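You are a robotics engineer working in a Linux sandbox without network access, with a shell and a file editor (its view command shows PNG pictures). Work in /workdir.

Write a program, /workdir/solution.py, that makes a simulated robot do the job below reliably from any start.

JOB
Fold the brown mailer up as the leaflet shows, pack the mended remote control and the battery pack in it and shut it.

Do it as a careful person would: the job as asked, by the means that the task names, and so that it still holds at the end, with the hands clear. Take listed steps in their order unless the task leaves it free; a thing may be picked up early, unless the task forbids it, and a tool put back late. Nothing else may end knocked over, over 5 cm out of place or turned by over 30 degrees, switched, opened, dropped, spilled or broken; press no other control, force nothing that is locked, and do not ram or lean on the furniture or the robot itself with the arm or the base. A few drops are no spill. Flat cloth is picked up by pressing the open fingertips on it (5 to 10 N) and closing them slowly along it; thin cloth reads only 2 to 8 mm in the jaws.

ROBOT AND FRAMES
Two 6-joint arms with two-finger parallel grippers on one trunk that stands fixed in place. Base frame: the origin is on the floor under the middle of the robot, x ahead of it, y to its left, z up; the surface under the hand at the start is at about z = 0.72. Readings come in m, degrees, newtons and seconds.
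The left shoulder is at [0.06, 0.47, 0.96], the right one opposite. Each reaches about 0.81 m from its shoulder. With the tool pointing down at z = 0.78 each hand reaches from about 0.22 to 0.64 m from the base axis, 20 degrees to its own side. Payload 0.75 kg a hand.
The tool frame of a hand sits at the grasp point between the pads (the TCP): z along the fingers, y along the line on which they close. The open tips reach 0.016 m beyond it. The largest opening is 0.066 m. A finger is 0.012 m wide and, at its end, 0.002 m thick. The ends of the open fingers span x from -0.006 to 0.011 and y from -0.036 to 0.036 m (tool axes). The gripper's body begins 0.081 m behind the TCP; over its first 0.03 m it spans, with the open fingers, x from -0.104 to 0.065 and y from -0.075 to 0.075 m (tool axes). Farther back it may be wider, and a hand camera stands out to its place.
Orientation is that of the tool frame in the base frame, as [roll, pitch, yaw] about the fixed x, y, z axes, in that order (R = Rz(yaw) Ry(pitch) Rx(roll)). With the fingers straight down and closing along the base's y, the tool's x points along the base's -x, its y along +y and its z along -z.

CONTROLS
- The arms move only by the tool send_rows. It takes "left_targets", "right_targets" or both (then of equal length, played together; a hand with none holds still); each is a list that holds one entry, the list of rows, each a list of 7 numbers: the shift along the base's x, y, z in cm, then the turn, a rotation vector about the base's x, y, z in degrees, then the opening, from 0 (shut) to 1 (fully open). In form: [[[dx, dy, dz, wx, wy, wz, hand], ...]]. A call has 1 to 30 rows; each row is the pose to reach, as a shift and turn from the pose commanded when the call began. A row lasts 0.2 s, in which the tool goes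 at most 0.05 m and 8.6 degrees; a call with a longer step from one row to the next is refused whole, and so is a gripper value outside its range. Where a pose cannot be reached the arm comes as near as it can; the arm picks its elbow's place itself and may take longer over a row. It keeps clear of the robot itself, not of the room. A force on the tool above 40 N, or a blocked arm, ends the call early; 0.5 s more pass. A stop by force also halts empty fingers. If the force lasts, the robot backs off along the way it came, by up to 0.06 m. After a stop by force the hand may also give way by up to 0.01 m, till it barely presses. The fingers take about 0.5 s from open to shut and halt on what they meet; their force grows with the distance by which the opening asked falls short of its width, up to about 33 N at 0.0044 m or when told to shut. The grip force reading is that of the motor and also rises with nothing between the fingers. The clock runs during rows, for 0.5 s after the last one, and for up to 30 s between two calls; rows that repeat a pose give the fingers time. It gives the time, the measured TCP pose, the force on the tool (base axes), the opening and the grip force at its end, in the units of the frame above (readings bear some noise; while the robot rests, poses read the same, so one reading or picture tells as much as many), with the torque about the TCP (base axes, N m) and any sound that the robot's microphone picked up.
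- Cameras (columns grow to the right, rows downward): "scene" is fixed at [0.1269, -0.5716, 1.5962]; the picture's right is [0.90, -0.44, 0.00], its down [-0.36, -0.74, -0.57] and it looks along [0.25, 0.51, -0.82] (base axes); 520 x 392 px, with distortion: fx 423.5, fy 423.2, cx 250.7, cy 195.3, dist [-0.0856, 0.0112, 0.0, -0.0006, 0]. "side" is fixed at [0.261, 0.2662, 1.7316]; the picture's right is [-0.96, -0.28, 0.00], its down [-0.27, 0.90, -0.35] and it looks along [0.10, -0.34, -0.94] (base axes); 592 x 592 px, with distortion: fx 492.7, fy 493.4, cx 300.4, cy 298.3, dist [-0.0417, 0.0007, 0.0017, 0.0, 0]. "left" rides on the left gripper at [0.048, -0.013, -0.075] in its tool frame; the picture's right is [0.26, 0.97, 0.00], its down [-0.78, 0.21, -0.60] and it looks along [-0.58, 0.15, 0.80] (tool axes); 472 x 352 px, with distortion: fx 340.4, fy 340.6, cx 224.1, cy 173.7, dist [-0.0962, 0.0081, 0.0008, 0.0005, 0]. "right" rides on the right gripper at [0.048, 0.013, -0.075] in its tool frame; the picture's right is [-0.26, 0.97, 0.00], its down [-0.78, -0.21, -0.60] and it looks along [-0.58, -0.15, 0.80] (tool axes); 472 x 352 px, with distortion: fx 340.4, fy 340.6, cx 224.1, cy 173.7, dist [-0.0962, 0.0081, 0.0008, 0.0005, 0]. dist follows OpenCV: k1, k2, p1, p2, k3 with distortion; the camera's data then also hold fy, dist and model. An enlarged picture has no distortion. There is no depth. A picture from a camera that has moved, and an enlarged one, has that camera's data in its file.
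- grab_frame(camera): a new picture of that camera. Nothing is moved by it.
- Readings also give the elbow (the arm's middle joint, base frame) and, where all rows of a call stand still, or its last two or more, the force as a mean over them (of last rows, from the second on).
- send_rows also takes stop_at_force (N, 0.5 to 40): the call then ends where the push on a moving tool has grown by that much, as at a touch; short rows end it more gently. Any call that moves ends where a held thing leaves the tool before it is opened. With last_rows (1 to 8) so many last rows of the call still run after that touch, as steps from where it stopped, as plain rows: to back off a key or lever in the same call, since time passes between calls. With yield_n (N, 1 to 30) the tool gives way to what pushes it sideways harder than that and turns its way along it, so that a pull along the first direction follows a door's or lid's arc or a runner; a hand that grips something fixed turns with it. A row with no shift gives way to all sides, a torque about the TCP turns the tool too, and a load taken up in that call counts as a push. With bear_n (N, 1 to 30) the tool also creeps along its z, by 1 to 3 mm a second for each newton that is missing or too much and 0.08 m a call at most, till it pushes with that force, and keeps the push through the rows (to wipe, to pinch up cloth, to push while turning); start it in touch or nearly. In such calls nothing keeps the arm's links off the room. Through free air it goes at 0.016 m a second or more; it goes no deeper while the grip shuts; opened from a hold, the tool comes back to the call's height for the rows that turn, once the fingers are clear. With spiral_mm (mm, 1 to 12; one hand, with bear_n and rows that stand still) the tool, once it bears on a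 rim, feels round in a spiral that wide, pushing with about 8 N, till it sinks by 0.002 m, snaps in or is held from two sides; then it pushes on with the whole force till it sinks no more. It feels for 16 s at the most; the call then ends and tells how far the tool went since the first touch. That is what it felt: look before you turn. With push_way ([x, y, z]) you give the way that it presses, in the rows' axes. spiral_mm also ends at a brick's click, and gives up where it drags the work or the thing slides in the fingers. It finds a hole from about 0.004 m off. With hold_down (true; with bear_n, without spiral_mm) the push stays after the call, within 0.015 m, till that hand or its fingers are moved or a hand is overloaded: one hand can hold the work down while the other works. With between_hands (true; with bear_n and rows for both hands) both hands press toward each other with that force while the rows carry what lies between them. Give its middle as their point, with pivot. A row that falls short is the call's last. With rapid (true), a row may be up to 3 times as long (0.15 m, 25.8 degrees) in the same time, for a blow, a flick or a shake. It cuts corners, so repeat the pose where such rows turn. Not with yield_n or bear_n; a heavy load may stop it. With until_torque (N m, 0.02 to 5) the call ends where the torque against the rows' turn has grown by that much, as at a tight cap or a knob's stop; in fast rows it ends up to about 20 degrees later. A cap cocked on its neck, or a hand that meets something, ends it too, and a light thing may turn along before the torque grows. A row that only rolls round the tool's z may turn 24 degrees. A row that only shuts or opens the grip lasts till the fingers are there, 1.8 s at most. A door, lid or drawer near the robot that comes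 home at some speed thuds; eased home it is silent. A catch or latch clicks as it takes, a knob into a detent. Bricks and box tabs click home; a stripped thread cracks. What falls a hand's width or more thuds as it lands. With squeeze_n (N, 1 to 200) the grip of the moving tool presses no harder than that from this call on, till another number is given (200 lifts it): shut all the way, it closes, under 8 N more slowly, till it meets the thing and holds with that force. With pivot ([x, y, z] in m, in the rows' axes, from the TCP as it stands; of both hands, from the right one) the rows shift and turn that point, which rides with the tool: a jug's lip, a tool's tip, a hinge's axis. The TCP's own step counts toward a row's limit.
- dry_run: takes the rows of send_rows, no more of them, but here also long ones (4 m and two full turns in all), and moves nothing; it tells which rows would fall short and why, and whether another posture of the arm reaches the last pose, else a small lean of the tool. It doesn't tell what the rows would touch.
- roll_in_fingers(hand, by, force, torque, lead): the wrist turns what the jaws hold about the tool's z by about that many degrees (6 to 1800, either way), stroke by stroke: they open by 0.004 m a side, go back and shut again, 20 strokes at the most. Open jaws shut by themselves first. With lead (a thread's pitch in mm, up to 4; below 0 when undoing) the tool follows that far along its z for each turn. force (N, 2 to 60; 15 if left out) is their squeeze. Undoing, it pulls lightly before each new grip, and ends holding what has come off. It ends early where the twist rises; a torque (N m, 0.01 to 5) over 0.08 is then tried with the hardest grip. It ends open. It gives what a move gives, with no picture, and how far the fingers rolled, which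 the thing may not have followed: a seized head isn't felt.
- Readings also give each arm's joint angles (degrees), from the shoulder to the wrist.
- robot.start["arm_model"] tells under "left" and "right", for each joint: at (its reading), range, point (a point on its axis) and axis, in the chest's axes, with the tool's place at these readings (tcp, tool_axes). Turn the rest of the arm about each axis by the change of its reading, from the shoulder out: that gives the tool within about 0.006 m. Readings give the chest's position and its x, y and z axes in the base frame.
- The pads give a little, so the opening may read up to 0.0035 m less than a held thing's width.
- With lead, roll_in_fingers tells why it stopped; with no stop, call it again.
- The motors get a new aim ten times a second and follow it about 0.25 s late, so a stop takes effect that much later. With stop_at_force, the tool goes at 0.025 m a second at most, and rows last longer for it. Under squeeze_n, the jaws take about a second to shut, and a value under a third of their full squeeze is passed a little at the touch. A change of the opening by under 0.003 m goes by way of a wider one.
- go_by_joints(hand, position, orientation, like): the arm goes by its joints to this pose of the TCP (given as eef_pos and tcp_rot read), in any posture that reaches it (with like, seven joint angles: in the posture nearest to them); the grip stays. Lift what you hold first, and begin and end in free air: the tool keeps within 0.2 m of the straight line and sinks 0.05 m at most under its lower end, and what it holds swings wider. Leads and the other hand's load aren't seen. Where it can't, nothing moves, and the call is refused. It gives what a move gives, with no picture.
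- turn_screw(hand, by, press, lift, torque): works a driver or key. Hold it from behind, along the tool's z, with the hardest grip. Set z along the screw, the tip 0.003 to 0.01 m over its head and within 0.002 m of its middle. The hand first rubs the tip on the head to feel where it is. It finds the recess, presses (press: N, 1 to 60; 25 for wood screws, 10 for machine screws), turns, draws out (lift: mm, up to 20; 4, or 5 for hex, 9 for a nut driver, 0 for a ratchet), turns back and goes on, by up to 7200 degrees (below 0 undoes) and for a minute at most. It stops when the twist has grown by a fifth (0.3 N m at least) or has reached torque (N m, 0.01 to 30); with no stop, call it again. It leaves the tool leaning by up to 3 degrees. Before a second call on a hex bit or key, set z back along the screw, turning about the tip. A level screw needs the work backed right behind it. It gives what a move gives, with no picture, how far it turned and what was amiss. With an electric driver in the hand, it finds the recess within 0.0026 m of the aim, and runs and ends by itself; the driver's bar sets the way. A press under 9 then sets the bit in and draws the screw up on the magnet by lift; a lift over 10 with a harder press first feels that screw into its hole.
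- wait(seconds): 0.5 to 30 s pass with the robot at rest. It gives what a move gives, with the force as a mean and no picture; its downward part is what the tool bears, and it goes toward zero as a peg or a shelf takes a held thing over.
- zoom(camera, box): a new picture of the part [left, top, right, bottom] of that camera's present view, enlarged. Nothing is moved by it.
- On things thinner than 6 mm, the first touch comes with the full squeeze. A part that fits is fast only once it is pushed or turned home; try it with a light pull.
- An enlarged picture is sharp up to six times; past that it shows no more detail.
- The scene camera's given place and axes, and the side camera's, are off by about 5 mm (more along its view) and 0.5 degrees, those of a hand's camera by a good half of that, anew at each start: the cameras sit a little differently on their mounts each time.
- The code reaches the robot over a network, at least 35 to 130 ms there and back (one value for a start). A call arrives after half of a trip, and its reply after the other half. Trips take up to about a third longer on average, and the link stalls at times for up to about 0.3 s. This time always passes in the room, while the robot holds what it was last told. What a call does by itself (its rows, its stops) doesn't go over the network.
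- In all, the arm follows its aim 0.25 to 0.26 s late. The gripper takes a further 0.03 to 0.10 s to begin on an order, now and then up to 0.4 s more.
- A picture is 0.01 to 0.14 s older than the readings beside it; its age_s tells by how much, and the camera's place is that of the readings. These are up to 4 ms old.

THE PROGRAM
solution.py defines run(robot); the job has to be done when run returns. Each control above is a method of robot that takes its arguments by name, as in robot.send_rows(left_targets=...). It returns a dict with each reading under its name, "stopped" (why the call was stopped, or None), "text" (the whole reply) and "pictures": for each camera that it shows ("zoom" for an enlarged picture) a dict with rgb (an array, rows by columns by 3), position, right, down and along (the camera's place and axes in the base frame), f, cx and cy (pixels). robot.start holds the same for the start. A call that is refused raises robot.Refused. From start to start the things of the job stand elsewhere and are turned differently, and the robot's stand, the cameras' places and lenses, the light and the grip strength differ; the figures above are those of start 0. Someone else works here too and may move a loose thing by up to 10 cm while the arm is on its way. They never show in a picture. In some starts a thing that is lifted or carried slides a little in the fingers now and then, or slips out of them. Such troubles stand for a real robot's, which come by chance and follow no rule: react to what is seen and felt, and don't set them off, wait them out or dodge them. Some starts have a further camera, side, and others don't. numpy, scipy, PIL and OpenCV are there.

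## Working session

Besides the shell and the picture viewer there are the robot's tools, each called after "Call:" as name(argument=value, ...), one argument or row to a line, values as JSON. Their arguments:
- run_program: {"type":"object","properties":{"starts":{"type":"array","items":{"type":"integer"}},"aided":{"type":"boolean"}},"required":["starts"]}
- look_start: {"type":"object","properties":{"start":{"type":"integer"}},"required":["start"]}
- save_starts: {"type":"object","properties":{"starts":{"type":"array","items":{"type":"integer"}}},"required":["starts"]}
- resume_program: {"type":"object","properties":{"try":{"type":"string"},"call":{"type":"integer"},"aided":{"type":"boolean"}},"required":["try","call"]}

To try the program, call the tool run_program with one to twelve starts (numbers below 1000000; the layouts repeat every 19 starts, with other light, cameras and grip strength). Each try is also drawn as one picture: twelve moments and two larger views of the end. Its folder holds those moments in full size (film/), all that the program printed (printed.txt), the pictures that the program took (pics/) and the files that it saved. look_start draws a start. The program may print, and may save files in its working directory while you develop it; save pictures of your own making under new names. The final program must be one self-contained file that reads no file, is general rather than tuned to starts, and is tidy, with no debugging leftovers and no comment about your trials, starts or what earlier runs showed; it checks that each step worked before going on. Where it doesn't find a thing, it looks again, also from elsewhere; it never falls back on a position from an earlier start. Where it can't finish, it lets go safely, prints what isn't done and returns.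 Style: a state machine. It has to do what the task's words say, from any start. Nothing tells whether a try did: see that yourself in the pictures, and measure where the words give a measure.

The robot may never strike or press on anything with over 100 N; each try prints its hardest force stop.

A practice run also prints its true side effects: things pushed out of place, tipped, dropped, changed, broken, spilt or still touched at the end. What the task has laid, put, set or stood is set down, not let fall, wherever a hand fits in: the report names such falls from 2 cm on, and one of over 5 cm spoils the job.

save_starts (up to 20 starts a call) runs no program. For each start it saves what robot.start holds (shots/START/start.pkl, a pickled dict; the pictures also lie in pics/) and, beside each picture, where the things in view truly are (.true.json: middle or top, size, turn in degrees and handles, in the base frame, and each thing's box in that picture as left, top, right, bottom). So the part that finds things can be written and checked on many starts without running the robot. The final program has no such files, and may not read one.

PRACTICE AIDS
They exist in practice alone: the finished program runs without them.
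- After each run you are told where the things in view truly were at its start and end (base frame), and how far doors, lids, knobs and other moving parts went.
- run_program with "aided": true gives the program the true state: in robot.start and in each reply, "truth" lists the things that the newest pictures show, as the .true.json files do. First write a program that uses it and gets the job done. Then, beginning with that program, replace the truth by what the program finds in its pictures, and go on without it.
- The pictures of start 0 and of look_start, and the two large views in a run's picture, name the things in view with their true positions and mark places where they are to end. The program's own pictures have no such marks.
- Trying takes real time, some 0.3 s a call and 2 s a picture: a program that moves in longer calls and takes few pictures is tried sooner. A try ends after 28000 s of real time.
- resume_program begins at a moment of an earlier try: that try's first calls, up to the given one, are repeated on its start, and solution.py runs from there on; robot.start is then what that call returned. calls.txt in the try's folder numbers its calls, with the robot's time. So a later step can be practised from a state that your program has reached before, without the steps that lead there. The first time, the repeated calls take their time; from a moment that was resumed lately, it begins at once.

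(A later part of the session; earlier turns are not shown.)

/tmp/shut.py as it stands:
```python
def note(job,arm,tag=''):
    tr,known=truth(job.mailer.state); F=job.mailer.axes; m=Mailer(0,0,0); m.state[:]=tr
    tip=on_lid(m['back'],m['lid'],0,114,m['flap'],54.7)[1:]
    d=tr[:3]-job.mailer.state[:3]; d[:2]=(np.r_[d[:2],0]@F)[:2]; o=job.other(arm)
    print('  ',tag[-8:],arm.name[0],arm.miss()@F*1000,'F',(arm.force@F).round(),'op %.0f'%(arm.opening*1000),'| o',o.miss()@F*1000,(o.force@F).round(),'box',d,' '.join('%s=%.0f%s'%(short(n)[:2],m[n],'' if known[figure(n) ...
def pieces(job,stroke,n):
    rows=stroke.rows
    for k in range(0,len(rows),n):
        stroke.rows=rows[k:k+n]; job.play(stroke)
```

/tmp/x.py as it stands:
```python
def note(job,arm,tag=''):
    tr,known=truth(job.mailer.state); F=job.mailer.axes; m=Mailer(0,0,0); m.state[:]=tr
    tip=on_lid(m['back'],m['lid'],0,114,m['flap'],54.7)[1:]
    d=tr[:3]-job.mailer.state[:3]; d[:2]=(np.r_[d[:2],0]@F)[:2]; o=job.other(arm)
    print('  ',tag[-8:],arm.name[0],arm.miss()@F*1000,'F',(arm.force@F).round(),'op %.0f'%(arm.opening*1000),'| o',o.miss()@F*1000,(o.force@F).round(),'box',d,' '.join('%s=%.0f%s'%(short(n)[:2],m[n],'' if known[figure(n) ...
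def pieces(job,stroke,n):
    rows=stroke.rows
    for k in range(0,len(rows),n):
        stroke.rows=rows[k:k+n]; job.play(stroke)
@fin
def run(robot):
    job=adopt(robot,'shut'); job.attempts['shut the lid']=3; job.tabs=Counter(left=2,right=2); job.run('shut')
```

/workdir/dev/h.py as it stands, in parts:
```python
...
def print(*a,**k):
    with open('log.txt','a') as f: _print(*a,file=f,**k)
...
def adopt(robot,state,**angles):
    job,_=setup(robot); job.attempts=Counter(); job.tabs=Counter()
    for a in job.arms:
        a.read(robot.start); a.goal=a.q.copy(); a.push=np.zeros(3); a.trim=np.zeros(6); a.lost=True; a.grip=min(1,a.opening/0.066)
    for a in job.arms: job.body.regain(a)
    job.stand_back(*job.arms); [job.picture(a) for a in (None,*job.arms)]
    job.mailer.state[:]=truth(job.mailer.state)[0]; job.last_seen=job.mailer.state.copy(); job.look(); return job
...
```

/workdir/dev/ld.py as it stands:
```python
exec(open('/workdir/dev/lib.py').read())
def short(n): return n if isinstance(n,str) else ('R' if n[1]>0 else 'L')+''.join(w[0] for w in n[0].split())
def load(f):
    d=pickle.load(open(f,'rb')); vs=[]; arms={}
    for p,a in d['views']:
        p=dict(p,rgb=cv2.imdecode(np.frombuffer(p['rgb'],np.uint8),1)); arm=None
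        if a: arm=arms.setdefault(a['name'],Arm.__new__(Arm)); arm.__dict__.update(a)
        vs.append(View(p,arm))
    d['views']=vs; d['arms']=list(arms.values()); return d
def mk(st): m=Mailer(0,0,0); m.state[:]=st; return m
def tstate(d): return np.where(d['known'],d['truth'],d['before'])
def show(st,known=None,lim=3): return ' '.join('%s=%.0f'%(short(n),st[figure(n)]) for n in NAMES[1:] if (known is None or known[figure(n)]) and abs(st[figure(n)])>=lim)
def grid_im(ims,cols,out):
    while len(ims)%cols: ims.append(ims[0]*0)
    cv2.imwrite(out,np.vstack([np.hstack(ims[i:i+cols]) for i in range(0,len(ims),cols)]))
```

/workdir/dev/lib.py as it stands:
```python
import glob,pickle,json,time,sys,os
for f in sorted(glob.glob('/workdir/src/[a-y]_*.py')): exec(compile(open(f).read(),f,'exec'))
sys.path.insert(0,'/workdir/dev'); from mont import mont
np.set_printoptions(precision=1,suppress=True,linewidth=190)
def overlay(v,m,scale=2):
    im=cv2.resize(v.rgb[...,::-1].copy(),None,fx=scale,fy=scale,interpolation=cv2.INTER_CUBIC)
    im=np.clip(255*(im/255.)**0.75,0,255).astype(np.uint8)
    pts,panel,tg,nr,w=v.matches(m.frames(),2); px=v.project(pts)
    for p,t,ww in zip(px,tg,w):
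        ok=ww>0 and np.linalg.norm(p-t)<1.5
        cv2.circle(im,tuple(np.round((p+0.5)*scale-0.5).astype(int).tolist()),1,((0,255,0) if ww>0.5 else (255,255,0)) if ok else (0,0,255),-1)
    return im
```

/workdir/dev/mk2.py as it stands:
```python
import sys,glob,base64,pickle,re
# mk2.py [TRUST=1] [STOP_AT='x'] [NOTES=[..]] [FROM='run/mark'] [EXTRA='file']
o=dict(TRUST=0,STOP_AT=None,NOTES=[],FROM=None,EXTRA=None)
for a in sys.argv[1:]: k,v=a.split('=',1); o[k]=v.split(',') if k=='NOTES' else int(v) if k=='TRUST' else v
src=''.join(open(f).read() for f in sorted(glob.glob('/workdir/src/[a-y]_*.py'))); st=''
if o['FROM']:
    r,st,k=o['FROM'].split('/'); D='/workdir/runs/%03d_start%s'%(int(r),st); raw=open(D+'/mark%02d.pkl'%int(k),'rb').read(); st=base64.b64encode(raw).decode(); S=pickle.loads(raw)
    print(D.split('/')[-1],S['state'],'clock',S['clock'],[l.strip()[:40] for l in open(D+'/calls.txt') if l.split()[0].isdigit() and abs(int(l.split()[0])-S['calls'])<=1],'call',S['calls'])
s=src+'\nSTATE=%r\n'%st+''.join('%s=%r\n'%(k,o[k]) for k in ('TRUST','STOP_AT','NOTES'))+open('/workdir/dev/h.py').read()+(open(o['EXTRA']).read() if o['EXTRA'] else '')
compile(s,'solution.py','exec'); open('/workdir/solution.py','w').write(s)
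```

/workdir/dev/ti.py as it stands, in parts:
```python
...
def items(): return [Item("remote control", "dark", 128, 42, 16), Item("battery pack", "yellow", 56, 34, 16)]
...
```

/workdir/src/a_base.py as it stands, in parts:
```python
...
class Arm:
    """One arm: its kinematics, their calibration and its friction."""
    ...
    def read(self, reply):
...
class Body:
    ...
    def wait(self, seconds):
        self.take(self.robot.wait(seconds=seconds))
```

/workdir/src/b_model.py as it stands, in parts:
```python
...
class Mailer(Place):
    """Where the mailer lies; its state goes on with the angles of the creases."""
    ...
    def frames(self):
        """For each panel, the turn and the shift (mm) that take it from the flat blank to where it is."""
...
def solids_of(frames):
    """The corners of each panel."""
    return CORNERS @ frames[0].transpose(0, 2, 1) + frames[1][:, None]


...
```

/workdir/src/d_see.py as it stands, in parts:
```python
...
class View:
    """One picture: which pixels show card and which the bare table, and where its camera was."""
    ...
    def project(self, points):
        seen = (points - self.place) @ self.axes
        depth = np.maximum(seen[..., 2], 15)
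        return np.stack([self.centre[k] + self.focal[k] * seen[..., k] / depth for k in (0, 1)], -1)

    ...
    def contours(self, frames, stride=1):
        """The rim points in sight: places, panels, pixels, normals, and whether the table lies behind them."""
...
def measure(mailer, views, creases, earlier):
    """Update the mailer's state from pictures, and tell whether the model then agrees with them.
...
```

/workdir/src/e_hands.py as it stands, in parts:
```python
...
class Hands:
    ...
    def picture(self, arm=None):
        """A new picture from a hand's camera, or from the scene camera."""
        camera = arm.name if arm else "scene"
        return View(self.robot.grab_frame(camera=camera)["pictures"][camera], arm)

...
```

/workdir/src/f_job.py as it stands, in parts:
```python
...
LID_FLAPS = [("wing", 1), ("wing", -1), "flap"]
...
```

```bash
cd /workdir
for s in 64 73 58 57 59 60 63 66 70 72 75; do echo $s; done | xargs -P 2 -I{} sh -c 'echo {} $(python3 dev/recal.py 100 {} | tail -1)'; python3 dev/recal.py 100 74 1 | tail -1; sed -n 300,312p src/d_see.py; grep -n "def cover" -A8 src/b_model.py
```

```text
73 gauge [ 3.6 -0.5 -0.2]
64 gauge [ 6.1 -1.2 -0.2]
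58 gauge [ 0.3 -2.1 -0.5]
57 gauge [2. 2.4 0. ]
60 gauge [-0.2 -0.5 0.2]
59 gauge [ 1.3 -3.1 -0.4]
63 gauge [-7.5 1.4 -0.2]
66 gauge [ 1.5 -1.2 -0.3]
70 gauge [2.1 1.6 0.2]
72 gauge [ 1.5 -0.2 -0.1]
75 gauge [ 1.8 0.2 -0.1]
gauge [-174.9 -123.9  -58.7]
            fit(mailer, views, spread, (0.6, 0.0015), (6, 4, 2))
            if not any([scan(mailer, views, crease) for crease in creases]):
                break
        fit(mailer, views, spread, (0.6, 0.0015), (3, 2, 2))
        results.append((likeness(mailer, views), mailer.state.tolist()))
    mailer.state = np.array(max(results)[1])
    marks = rim_marks(mailer, views)
    mailer.q = len(marks), np.mean(marks > 0.45)
    return len(marks) > 50 * len(views) and np.mean(marks > 0.45) > (0.64 if len(views) > 1 else 0.5)


def spot(item, views):
    """Find an item in pictures, lying flat or on its edge; tell how clearly it is there, up to 1."""
129:    def cover(self, views):
130-        """Card pixels less table pixels under the model."""
131-        solids = solids_of(self.frames())
132-        return sum(view.poll(view.votes["card"], solids) for view in views)
133-
134-
135-def solids_of(frames):
136-    """The corners of each panel."""
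137-    return CORNERS @ frames[0].transpose(0, 2, 1) + frames[1][:, None]
--
174:    def cover(self, views):
175-        return sum(np.clip(self.contrast(view, (1.2, 3, 7)), -0.1, 0.4).sum() for view in views) * 10
176-
177-    def showing(self, views, least=0.75):
178-        """The share of its outline that shows; at least that much must be in sight, and it must have its colour."""
179-        steps = np.concatenate([self.contrast(view, [3]) for view in views])
180-        votes = sum(view.poll(view.votes[self.colour], [self.solid()]) for view in views)
181-        area = sum(view.poll(view.free, [self.solid()]) for view in views)
182-        self.q = len(steps) / OUTLINE_POINTS / len(views), votes / (area + 1), np.median(np.r_[steps, 0])
```

```bash
cd /workdir && cat > dev/lid.py <<'EOF'
import sys,json,glob
exec(open('/workdir/dev/ld.py').read())
from PIL import Image
TR={64:175.9,73:178.0,58:179.7,57:182.3,59:182.3,60:182.3,63:182.3,66:182.3,70:182.3,72:182.3,75:182.3,74:182.3}
PL={64:(344,-5,-89),73:(360,0,-91),58:(362,8,-92),57:(363,4,-88),59:(366,-2,-89),60:(370,-1,-88),63:(378,-1,-90),66:(359,-1,-87),70:(367,0,-89),72:(376,-1,-86),75:(370,0,-88),74:(370,50,-89)}
def getviews(run,s,sl=slice(-2,None)):
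    Dd='/workdir/runs/%03d_start%d'%(run,s); S=pickle.load(open(Dd+'/mark99.pkl','rb')); arms={}; vs=[]
    for n,a in S['arms'].items(): arms[n]=Arm.__new__(Arm); arms[n].__dict__.update(a)
    for f in sorted(glob.glob(Dd+'/pics/*.png'))[sl]:
        p=json.load(open(f[:-4]+'.json')); p['rgb']=np.array(Image.open(f).convert('RGB')); vs.append(View(p,arms[f.split('_')[-1][:-4]]))
    return vs
def shutm(s):
    m=Mailer(366,50*(s==74),-90); m.state[3:]=90
    for q in (1,-1): m['top',q]=81; m['inner',q]=98
    m['front']=88; e=mk(m.state); e['lid']=8; e['flap']=52; e['back']=85; return m,e.state
if __name__=='__main__':
  ims=[]
  for s in TR:
    vs=getviews(100,s); m,e=shutm(s); ok=measure(m,vs,['lid',*LID_FLAPS],e)
    print(s,ok,np.round(m.q,2),(m.state[:3]-PL[s]).round(1),'back %.1f lid %.1f sum err %.1f'%(m['back'],m['lid'],m['back']+m['lid']-TR[s]),'front %.0f'%m['front'])
    if s in (74,64,63):
        for v in vs:
            im=v.rgb.copy(); im[v.card>0]=im[v.card>0]*0.7+np.array([70,0,70]); 
            for p,c in zip(*v.contours(m.frames())[2::2]): cv2.circle(im,tuple(int(x) for x in p),1,(0,255,0) if c else (0,0,255),-1)
            ims.append(im[60:,:,::-1])
  grid_im(ims,2,'/workdir/view/lid.png')
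EOF
python3 dev/lid.py
```

```text
64 True [537.   1.] [ 5.9 -0.9 -0.7] back 91.7 lid 84.5 sum err 0.2 front 90
73 True [637.   1.] [ 3.   0.5 -0.3] back 92.0 lid 85.9 sum err -0.1 front 88
58 True [670.   1.] [-0.8 -2.2 -1. ] back 91.6 lid 86.4 sum err -1.7 front 90
57 True [647.   1.] [ 1.6  2.3 -0.2] back 90.3 lid 88.3 sum err -3.7 front 90
59 True [670.   1.] [ 1.4 -2.4 -0.8] back 92.0 lid 86.7 sum err -3.7 front 89
60 True [686.    0.9] [-0.3  0.2  0.1] back 90.6 lid 88.2 sum err -3.5 front 89
63 True [662.    0.9] [-7.3  1.4 -0. ] back 92.3 lid 87.0 sum err -3.0 front 89
66 True [662.   1.] [ 1.2 -1.3 -0.2] back 92.2 lid 86.4 sum err -3.7 front 90
70 True [650.   1.] [1.4 2.1 0.4] back 91.6 lid 86.5 sum err -4.3 front 89
72 True [692.   1.] [ 1.4  0.3 -0.1] back 88.6 lid 89.6 sum err -4.1 front 89
75 True [657.   1.] [ 2.1  0.1 -0.6] back 90.1 lid 88.3 sum err -3.9 front 89
74 True [720.    0.7] [-2.3  1.7 -0.1] back 92.3 lid 49.0 sum err -41.0 front 89
```

View /workdir/view/lid.png

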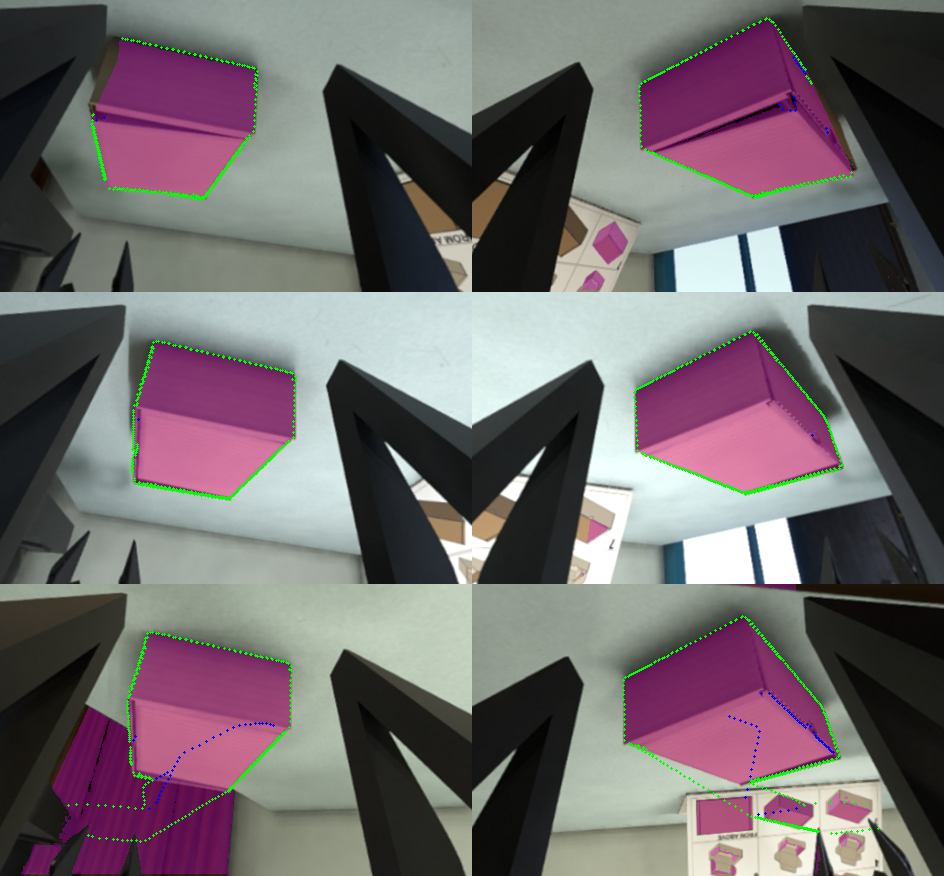

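```bash
cd /workdir && cat > /tmp/hue.py <<'EOF'
__name__='x'; exec(open('/workdir/dev/lid.py').read())
def feats(v):
    c=cv2.GaussianBlur(v.rgb.astype(np.float32),(0,0),0.6)+4; r,g,b=np.moveaxis(np.log(c),2,0); t=(v.table>0)&(c[...,1]>0.55*np.percentile(c[...,1],90))
    return r-g-np.median((r-g)[t]), g-b-np.median((g-b)[t]), c[...,1]/np.median(c[...,1][t])
def mask(v,m):
    k=np.zeros(v.card.shape,np.uint8)
    for c in (v.project(solids_of(m.frames()))*16).astype(np.int32): cv2.fillConvexPoly(k,cv2.convexHull(c),1,cv2.LINE_8,4)
    return k
def rep(tag,vs,m):
    A=[];B=[]
    for v in vs:
        k=mask(v,m); f=np.dstack(feats(v)); A.append(f[(cv2.erode(k,np.ones((5,5)))>0)&(v.card>0)]); B.append(f[(cv2.dilate(k,np.ones((13,13)))==0)&(v.card>0)])
    A=np.vstack(A);B=np.vstack(B); q=lambda F:F[:,0]-F[:,1]*0.6
    print(tag,'card',np.median(A,0).round(2),np.percentile(q(A),[50,99,99.8]).round(2),*(('| other',len(B),np.median(B,0).round(2),np.percentile(q(B),[10,25,50]).round(2)) if len(B)>2500 else ()))
np.set_printoptions(precision=2)
vs=getviews(100,74); m,e=shutm(74); m.state[:3]=368,52,-89; rep(74,vs,m)
for r in ('092_start36','092_start31','092_start35','092_start38','092_start39','092_start40','090_start19','090_start20','090_start21','090_start23','090_start30','090_start32','090_start41','090_start45'):
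    fs=sorted(glob.glob('/workdir/runs/%s/look*.pkl'%r))
    for f in ([fs[0],fs[-1]] if '36' in r else [fs[-4]]): d=load(f); rep(r[-2:]+f[-10:-4],d['views'],mk(d['got']))
EOF
python3 /tmp/hue.py
cat > /tmp/shut1.py <<'EOF'
@fin
def run(robot):
    job=adopt(robot,'shut'); job.attempts['shut the lid']=3; job.tabs=Counter(left=2,right=2); job.run('shut')
    job.picture(job.right); note(job,job.right,'end'); job.body.wait(20); job.picture(job.right); note(job,job.right,'20s')
EOF
sed -i "s/for n in ('front','back','lid','flap')),/for n in ('back','lid','flap',('wing',1),('wing',-1))),/" /tmp/shut.py; cp /tmp/shut.py dev/x_shut.py; cat /tmp/shut.py /tmp/shut1.py > /tmp/x.py; python3 dev/mk2.py FROM=100/64/99 EXTRA=/tmp/x.py NOTES=lower_lid,shut_lid
```

```text
74 card [0.26 0.28 0.58] [0.09 0.12 0.13] | other 36500 [0.36 0.34 0.21] [0.05 0.08 0.13]
36look02 card [0.24 0.23 0.85] [0.1  0.12 0.13] | other 31936 [0.55 0.29 0.14] [0.09 0.12 0.36]
36look66 card [0.23 0.23 0.84] [0.1  0.12 0.13] | other 30710 [0.55 0.3  0.15] [0.09 0.13 0.36]
31look35 card [0.25 0.28 0.36] [0.09 0.16 0.35]
35look41 card [0.25 0.25 0.45] [0.1  0.16 0.34]
38look32 card [0.24 0.25 0.45] [0.09 0.16 0.38]
39look38 card [0.26 0.25 0.44] [0.1  0.18 0.48]
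40look35 card [0.27 0.28 0.43] [0.11 0.18 0.34]
19look27 card [0.26 0.28 0.43] [0.09 0.17 0.35]
20look29 card [0.24 0.27 0.35] [0.08 0.16 0.36]
21look29 card [0.25 0.28 0.44] [0.09 0.15 0.36]
23look36 card [0.23 0.25 0.42] [0.08 0.16 0.38]
30look28 card [0.25 0.26 0.44] [0.1  0.16 0.41]
32look38 card [0.25 0.26 0.39] [0.1  0.17 0.43]
41look28 card [0.25 0.28 0.39] [0.09 0.15 0.34]
45look28 card [0.24 0.26 0.51] [0.09 0.15 0.37]
100_start64 shut clock 0 ['1 2.8 s send_rows'] call 0
```

Call:
resume_program(
  try="100_start64",
  call=323,
  aided=true,
)

```text
start 64: the program ran to its end; ended at 790 s after 30 calls; force stops 0; side effects: none; picture: runs/102_start64/film.png
truly, at the start (base frame, m): brown mailer middle [0.295, 0.055, 0.721], turned -86.0 degrees; mended remote control middle [0.278, -0.357, 0.728], turned -94.0 degrees; brown mailer inside top [0.299, 0.055, 0.723], turned -86.0 degrees; battery pack middle [0.424, -0.351, 0.728], turned -101.0 degrees; brown mailer back wall middle [0.384, 0.061, 0.721], turned to -0.0 degrees (shut 90.0, open 0.0); brown mailer right back ear middle [0.391, -0.06, 0.721], turned to 0.0 degrees (shut 90.0, open 0.0); brown mailer right outer wall middle [0.303, -0.074, 0.721], turned to -0.0 degrees (shut 90.0, open 0.0); brown mailer lid middle [0.472, 0.066, 0.721], turned to -0.0 degrees (shut 90.0, open 0.0); brown mailer front wall middle [0.206, 0.049, 0.721], turned to 0.0 degrees (shut 90.0, open 0.0); brown mailer right wall top middle [0.305, -0.107, 0.721], turned to 0.0 degrees (shut 90.0, open 0.0); brown mailer right inner wall middle [0.307, -0.141, 0.721], turned to 0.0 degrees (shut 90.0, open 0.0); brown mailer right lid wing middle [0.48, -0.043, 0.721], turned to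 0.0 degrees (shut 90.0, open 0.0); brown mailer left back ear middle [0.375, 0.182, 0.721], turned to 0.0 degrees (shut 90.0, open 0.0); brown mailer right front ear middle [0.215, -0.071, 0.721], turned to -0.0 degrees (shut 90.0, open 0.0); brown mailer left outer wall middle [0.287, 0.184, 0.721], turned to -0.0 degrees (shut 90.0, open 0.0); brown mailer left lid wing middle [0.466, 0.176, 0.721], turned to 0.0 degrees (shut 90.0, open 0.0)
truly, at the end (base frame, m): brown mailer middle [0.36, -0.001, 0.721], turned -90.0 degrees; mended remote control middle [0.351, -0.003, 0.731], turned 179.0 degrees; brown mailer inside top [0.364, -0.001, 0.723], turned -90.0 degrees; battery pack middle [0.393, -0.001, 0.731], turned 91.0 degrees; brown mailer left wall top middle [0.36, 0.095, 0.783], turned to 82.8 degrees (shut 90.0, open 0.0); brown mailer right wall top middle [0.361, -0.096, 0.783], turned to 79.4 degrees (shut 90.0, open 0.0); brown mailer right front ear middle [0.327, -0.096, 0.752], turned to 89.5 degrees (shut 90.0, open 0.0); brown mailer left outer wall middle [0.36, 0.098, 0.752], turned to 89.6 degrees (shut 90.0, open 0.0); brown mailer left front ear middle [0.326, 0.094, 0.752], turned to 89.5 degrees (shut 90.0, open 0.0); brown mailer left lid wing middle [0.363, 0.086, 0.758], turned to 91.9 degrees (shut 90.0, open 0.0); brown mailer right outer wall middle [0.361, -0.099, 0.752], turned to 89.6 degrees (shut 90.0, open 0.0); brown mailer left inner wall middle [0.36, 0.091, 0.753], turned to 96.5 degrees (shut 90.0, open 0.0); brown mailer right inner wall middle [0.361, -0.092, 0.754], turned to 99.8 degrees (shut 90.0, open 0.0); brown mailer right lid wing middle [0.364, -0.086, 0.758], turned to 93.9 degrees (shut 90.0, open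 0.0); brown mailer left back ear middle [0.394, 0.095, 0.752], turned to 89.5 degrees (shut 90.0, open 0.0); brown mailer right back ear middle [0.395, -0.096, 0.752], turned to 89.5 degrees (shut 90.0, open 0.0)
truly, parts that move: brown mailer back wall turns from 90 (shut) to 0 (open) degrees: -0 at the start, -0 to 88.1 on the way, 88.1 at the end; brown mailer right back ear turns from 90 (shut) to 0 (open) degrees: 0 at the start, -1.2 to 154.4 on the way, 89.5 at the end; brown mailer right outer wall turns from 90 (shut) to 0 (open) degrees: -0 at the start, -0.2 to 90.4 on the way, 89.6 at the end; brown mailer lid turns from 90 (shut) to 0 (open) degrees: -0 at the start, -0.6 to 94.3 on the way, 94.3 at the end; brown mailer front wall turns from 90 (shut) to 0 (open) degrees: 0 at the start, 0 to 144.1 on the way, 88.1 at the end; brown mailer right wall top turns from 90 (shut) to 0 (open) degrees: 0 at the start, 0 to 81.6 on the way, 79.4 at the end; brown mailer right inner wall turns from 90 (shut) to 0 (open) degrees: 0 at the start, -1.2 to 109.4 on the way, 99.8 at the end; brown mailer right lid wing turns from 90 (shut) to 0 (open) degrees: 0 at the start, -1.3 to 160.4 on the way, 93.9 at the end
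look01 727s [366.5  -2.4 -89.9] front=88 back=84 lid=7 flap=53 Rfe=90 Rw=94 Ro=90 Rt=79 Ri=100 Lfe=90 Lbe=90 Lw=92 Lo=90 Lt=83 Li=96 | err [-0.5  0.4 -0.1]  q0.90 
-- m1 shut (call 9)
   lid:1660 r [ 0.4 -0.3  1.1] F [ 4. -1. 17.] op 40 | o [-0.2 -0.1  0.3] [-2. -5.  2.] box [0.4 0.5 0. ] ba=84 li=8 fl=53 Rw=94 Lw=92 tip [ 17. 208.]
   lid:1639 l [0.6 6.2 6.6] F [2. 0. 3.] op 36 | o [0.3 0.  1.1] [ 4. -1. 16.] box [0.3 0.6 0. ] ba=87 li=33 fl=119 Rw=94 Lw=92 tip [-22. 115.]
   lid:1645 l [1.  3.6 5.2] F [2. 1. 3.] op 36 | o [0.3 0.1 1.1] [ 2. -1. 16.] box [ 0.3  0.7 -0. ] ba=87 li=44 fl=118 Rw=94 Lw=92 tip [-31.  98.]
   lid:1645 l [1.3 0.5 2.2] F [-0. -2.  6.] op 37 | o [0.3 0.4 1. ] [ 4. -2. 16.] box [ 0.3  0.6 -0. ] ba=87 li=58 fl=117 Rw=94 Lw=92 tip [-38.  73.]
   lid:1645 l [1.5 0.1 0.8] F [2. 0. 4.] op 39 | o [0.3 0.5 1.1] [ 4. -2. 16.] box [ 0.3  1.  -0.2] ba=87 li=71 fl=113 Rw=94 Lw=92 tip [-43.  50.]
   lid:1651 l [-1.4  4.5  0.1] F [1. 2. 4.] op 66 | o [0.3 0.6 1.1] [ 3. -1. 16.] box [0.1 0.1 0.3] ba=88 li=79 fl=96 Rw=94 Lw=92 tip [-57.  34.]
   lid:1667 r [-0.5 -0.   0.2] F [-2.  3. -3.] op 40 | o [-1.5  4.  -0.4] [1. 1. 3.] box [-0.1  0.1 -0. ] ba=88 li=79 fl=96 Rw=94 Lw=92 tip [-56.  33.]
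   lid:1671 l [-0.9 -1.  -1.7] F [-1. -1. 13.] op 66 | o [ 0.  -0.4  0.4] [-0.  1. -3.] box [-0.1  0.1 -0. ] ba=88 li=94 fl=85 Rw=94? Lw=92 tip [-55.   3.]
   lid:1673 l [2.4 1.5 2.3] F [ 2.  2. -2.] op 66 | o [ 0.4 -1.   1.1] [-1.  2. -2.] box [-0.   0.5  0.1] ba=88 li=94 fl=51? Rw=94 Lw=92 tip [-86.  14.]
look02 766s [366.5  -2.  -89.9] back=88 lid=94 Rbe=90 Rw=94 Lw=92 | err [-0.   0.  -0.1] lid=-5 Rbe=-90 Rw=-4 Ro=4 Lo=4 q0.91 
The mailer is folded, packed and shut.
   end r [ 0.3 -0.  -0.8] F [ 3. -2. -2.] op 66 | o [0.7 2.1 2.2] [ 0.  0. -3.] box [0.  0.  0.1] ba=88 li=94 fl=90? Rw=94 Lw=92 tip [-51.   3.]
   20s r [-1.6  1.   0.9] F [ 1. -1. -0.] op 66 | o [1.6 2.7 5.9] [-0.  1. -1.] box [0.  0.  0.1] ba=88 li=94 fl=90? Rw=94 Lw=92 tip [-51.   3.]
```

```bash
cd /workdir && ls src && wc -l src/* && cat src/f_job.py
```

```text
a_base.py
b_model.py
c_move.py
d_see.py
e_hands.py
f_job.py
z_run.py
  384 src/a_base.py
  185 src/b_model.py
  260 src/c_move.py
  328 src/d_see.py
  543 src/e_hands.py
  263 src/f_job.py
    4 src/z_run.py
 1967 total


# ---------------------------------------------------------------- the job

FLAT_PLACE, WORK_PLACE, TRAY_PLACE = -33, 31, 16        # how far ahead of the bench's middle the mailer lies
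SPARE_PLACES = {"left": [(537, 328, 285), (400, 440, 190)], "right": [(588, -238, 232), (450, -380, 120)]}
PINCH_TILTS = (-2.5, -3.2, -2.0)
LID_FLAPS = [("wing", 1), ("wing", -1), "flap"]


class Job(Hands):
    """A state machine: each state does one thing, looks at the result and names the next state."""

    def __init__(self, robot):
        super().__init__(robot)
        self.attempts, self.tabs = Counter(), Counter()
        self.doubtful_wings = set()
        self.strict = False     # after a mishap the mailer is brought to its place more exactly
        self.unpacked = {
            Item("remote control", "dark", 128, 42, 16): (BY_THE_SIDES, vec(0, -10, 0), vec(0, -24, 68)),
            Item("battery pack", "yellow", 56, 34, 16): (BY_THE_ENDS, vec(0, 33, 0), vec(0, -35, 70))}

    def attempt(self, what, limit=4):
        """Count an attempt and tell its number, from 0; give up after the limit."""
        self.attempts[what] += 1
        if self.attempts[what] > limit:
            raise GiveUp("could not " + what)
        return self.attempts[what] - 1

    def tilt(self, what):
        return PINCH_TILTS[self.attempt(what, 6) % len(PINCH_TILTS)]

    def off(self, place, distance, degrees):
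        away = self.mailer.state[:3] - place
        return np.linalg.norm(away[:2]) > distance or abs(away[2]) > degrees

    def bring_to(self, ahead, distance=12, degrees=4):
        place = self.bench.state + ahead * X
        if self.strict:
            distance, degrees = 6, 2.5
        while self.off(place, distance, degrees):
            self.attempt("slide the mailer into place", 18)
            sides = [self.mailer["outer", side] for side in (1, -1)]
            if max(sides) < 12:
                self.slide(place, FLAT_SIDE)
            elif min(sides) > 80 and all(self.room(arm, *LOCKED_SIDE[:2]) > 8 for arm in self.arms):
                self.slide(place, LOCKED_SIDE)
            else:
                self.tow(place)
            self.look()
        self.strict = False

    def begin(self):
        self.attempt("find the flat mailer", 5)
        self.survey()
        self.look()
        return "make room"

    def make_room(self):
        for item in self.unpacked:
            known = item.state.copy()
            if self.in_the_way(item):
                self.attempt("set the %s aside" % item.name, 5)
                arm = self.hand_for(item.state[1])
                other, = (other.state[:2] for other in self.unpacked if other is not item)
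                place = max(SPARE_PLACES[arm.name], key=lambda place: min(110, np.linalg.norm(other - place[:2])))
                grasp = max(FROM_AFAR, key=partial(self.face, arm, item))
                if self.pick(arm, item, grasp):
                    self.set_aside(arm, item, grasp, place)
                self.look()
                return "make room"
            item.state = known
        if not self.off(self.bench.state, 160, 180):
            return "side creases"
        self.drag(self.bench.state + FLAT_PLACE * X)
        self.look()
        if not self.off(self.bench.state, 160, 180):
            self.bring_to(FLAT_PLACE, 25, 10)
        return "begin"

    def side_creases(self):
        for arm in (self.right, self.left):
            step, top = "lift the %s side" % arm.name, ("top", -arm.side)
            if self.mailer[top] + self.mailer["inner", -arm.side] < np.interp(self.attempts[step], [2, 6], [11.5, 8]):
                self.bring_to(FLAT_PLACE + self.bench.state[1], 8, 3)
                self.pinch_up(arm, SIDE_PINCH, self.tilt(step), 50, (13, 12))
                self.mailer[top] = 12
                self.look(top)
                return "side creases"
        return "lid up"

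    def lid_up(self):
        if self.mailer["back"] > 28:
            return "front wall"
        self.bring_to(FLAT_PLACE, 8, 3)
        self.raise_back(self.tilt("lift the lid off the table"))
        self.look("back", "lid")
        return "lid up"

    def front_wall(self):
        if self.mailer["front"] > 78:
            return "back wall"
        self.bring_to(WORK_PLACE, 9, 3)
        if self.mailer["front"] < 8.5:
            self.pinch_up(self.right, FRONT_PINCH, self.tilt("lift the front wall"), 46, (10, 8))
            self.mailer["front"] = 13
        else:
            self.attempt("fold the front wall up")
            self.fold_front()
        self.look("front", ("front ear", 1), ("front ear", -1))
        return "front wall"

    def back_wall(self):
        if self.mailer["back"] > 79:
            return "ears"
        self.bring_to(WORK_PLACE, 9, 3)
        self.attempt("fold the back wall up")
        self.fold_back(155, 14)
        self.look("back", "lid", ("back ear", 1), ("back ear", -1))
        return "back wall"

    def ears(self):
        for arm in (self.right, self.left):
            step = "fold the %s ears in" % arm.name
            least = 83.5 if self.attempts[step] < 2 else 76
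            ends = [end for end, name in ((1, "back ear"), (-1, "front ear")) if self.mailer[name, -arm.side] < least]
            if ends:
                self.bring_to(WORK_PLACE)
                self.attempt(step)
                self.hold_side(self.other(arm))
                for end in ends:
                    self.fold_ear(arm, end)
                self.play(self.lifting(self.other(arm)))
                self.look("front", "back", ("back ear", -arm.side), ("front ear", -arm.side))
                return "ears"
        return "walls upright"

    def walls_upright(self):
        attempt = self.attempt("set the walls upright", 99)
        slack = 0 if attempt < 2 else 3
        leaning = [wall for wall, least in (("front", 83.5), ("back", 82)) if self.mailer[wall] < least - slack]
        if not leaning or attempt > 4:
            return "side walls"
        self.bring_to(WORK_PLACE)
        if self.mailer["back"] < 72:
            self.fold_back(108, 2)
        else:
            self.hold_side(self.right)
            if "front" in leaning:
                self.right_front(self.left)
            if "back" in leaning:
                self.right_back(self.left)
            self.play(self.lifting(self.right))
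        self.look("front", "back")
        return "walls upright"

    def side_walls(self):
        for arm in (self.right, self.left):
            creases = [(name, -arm.side) for name in SIDE_CREASES]
            if self.mailer[creases[0]] > 80:
                if self.tabs[arm.name] >= 2 or self.attempt("press the %s tabs home" % arm.name, 99) >= 2:
                    continue
                clicks = self.body.clicks
                self.press_side(arm)
            else:
                self.bring_to(TRAY_PLACE, 25, 7)
                self.attempt("lock the %s side wall" % arm.name, 5)
                self.clamp(self.other(arm), 45, 10)
                if self.mailer[creases[0]] < 30:
                    self.raise_side(arm)
                    self.look(*creases, arm=arm)
                clicks = self.body.clicks
                if self.mailer[creases[0]] >= 30:
                    self.roll_side(arm)
                self.unclamp(self.other(arm))
            self.tabs[arm.name] += self.body.clicks - clicks
            self.look(*creases)
            return "side walls"
        return "pack"

    def pack(self):
        if not self.unpacked:
            return "lid flaps"
        item, (grasp, goal, above) = next(iter(self.unpacked.items()))
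        self.attempt("pack the " + item.name, 7)
        self.bring_to(TRAY_PLACE, 15, 6)
        self.find(item)
        packed, arm = self.inside(item), self.hand_for(item.state[1])
        if not packed and self.pick(arm, item, grasp):
            self.put(arm, item, grasp, goal, above)
            self.look(*LID_FLAPS)
            climb(item, self.views, (0, 1, 2), (8, 4, 2))
            packed = item.showing(self.views, 0.4) > 0.45 and self.inside(item)
        if packed:
            del self.unpacked[item]
        return "pack"

    def lid_flaps(self):
        for arm in self.arms:
            holder, upright = self.other(arm), self.mailer["lid"] < 18
            wing = upright and self.mailer["wing", -arm.side] < 66
            flap = upright and arm is self.right and self.mailer["flap"] < 40
            if not (flap or upright and self.mailer["wing", -arm.side] < 87 or arm in self.doubtful_wings):
                continue
            self.bring_to(TRAY_PLACE, 17, 7)
            self.attempt("fold the lid's flaps with the %s hand" % arm.name, 5)
            if flap or wing:
                self.clamp(holder, -45, 14)
                if flap:
                    self.fold_flap(arm)
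                if wing:
                    self.fold_wing(arm)
                self.pinch_wing(arm)
                self.unclamp(holder)
            else:
                self.hold_top(holder)
                self.pinch_wing(arm)
                self.play(self.leaving(holder))
            self.doubtful_wings.discard(arm)
            self.look("back", "lid", *LID_FLAPS)
            return "lid flaps"
        return "shut"

    def shut(self):
        if self.mailer["lid"] > 84:
            self.stand_back(*self.arms)
            return None
        self.bring_to(TRAY_PLACE, 13, 6)
        attempt = self.attempt("shut the lid", 5)
        if self.mailer["lid"] > 74:
            self.press_lid()
        else:
            self.shut_lid()
        self.look("lid", *LID_FLAPS, lookouts=LOW_LOOKOUTS)
        if self.mailer["lid"] > 42 or attempt % 2 == 0:
            return "shut"
        self.doubtful_wings = set(self.arms)
        return "lid flaps"

    def recover(self):
        self.attempt("go on after mishaps", 8)
        self.strict = True
        self.let_go()
        self.look(*NAMES[1:])

    def run(self, state="begin"):
        upset = False
        try:
            while state:
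                try:
                    if upset:
                        self.recover()
                    upset = False
                    state = getattr(self, state.replace(" ", "_"))()
                except (Trouble, self.robot.Refused) as trouble:
                    print("%s: %s" % (state, trouble))
                    upset = True
            print("The mailer is folded, packed and shut.")
        except GiveUp as reason:
            with suppress(Trouble, self.robot.Refused):
                self.let_go()
                self.stand_back(*self.arms)
            print("Not done: %s; the steps from '%s' on are left." % (reason, state))
```

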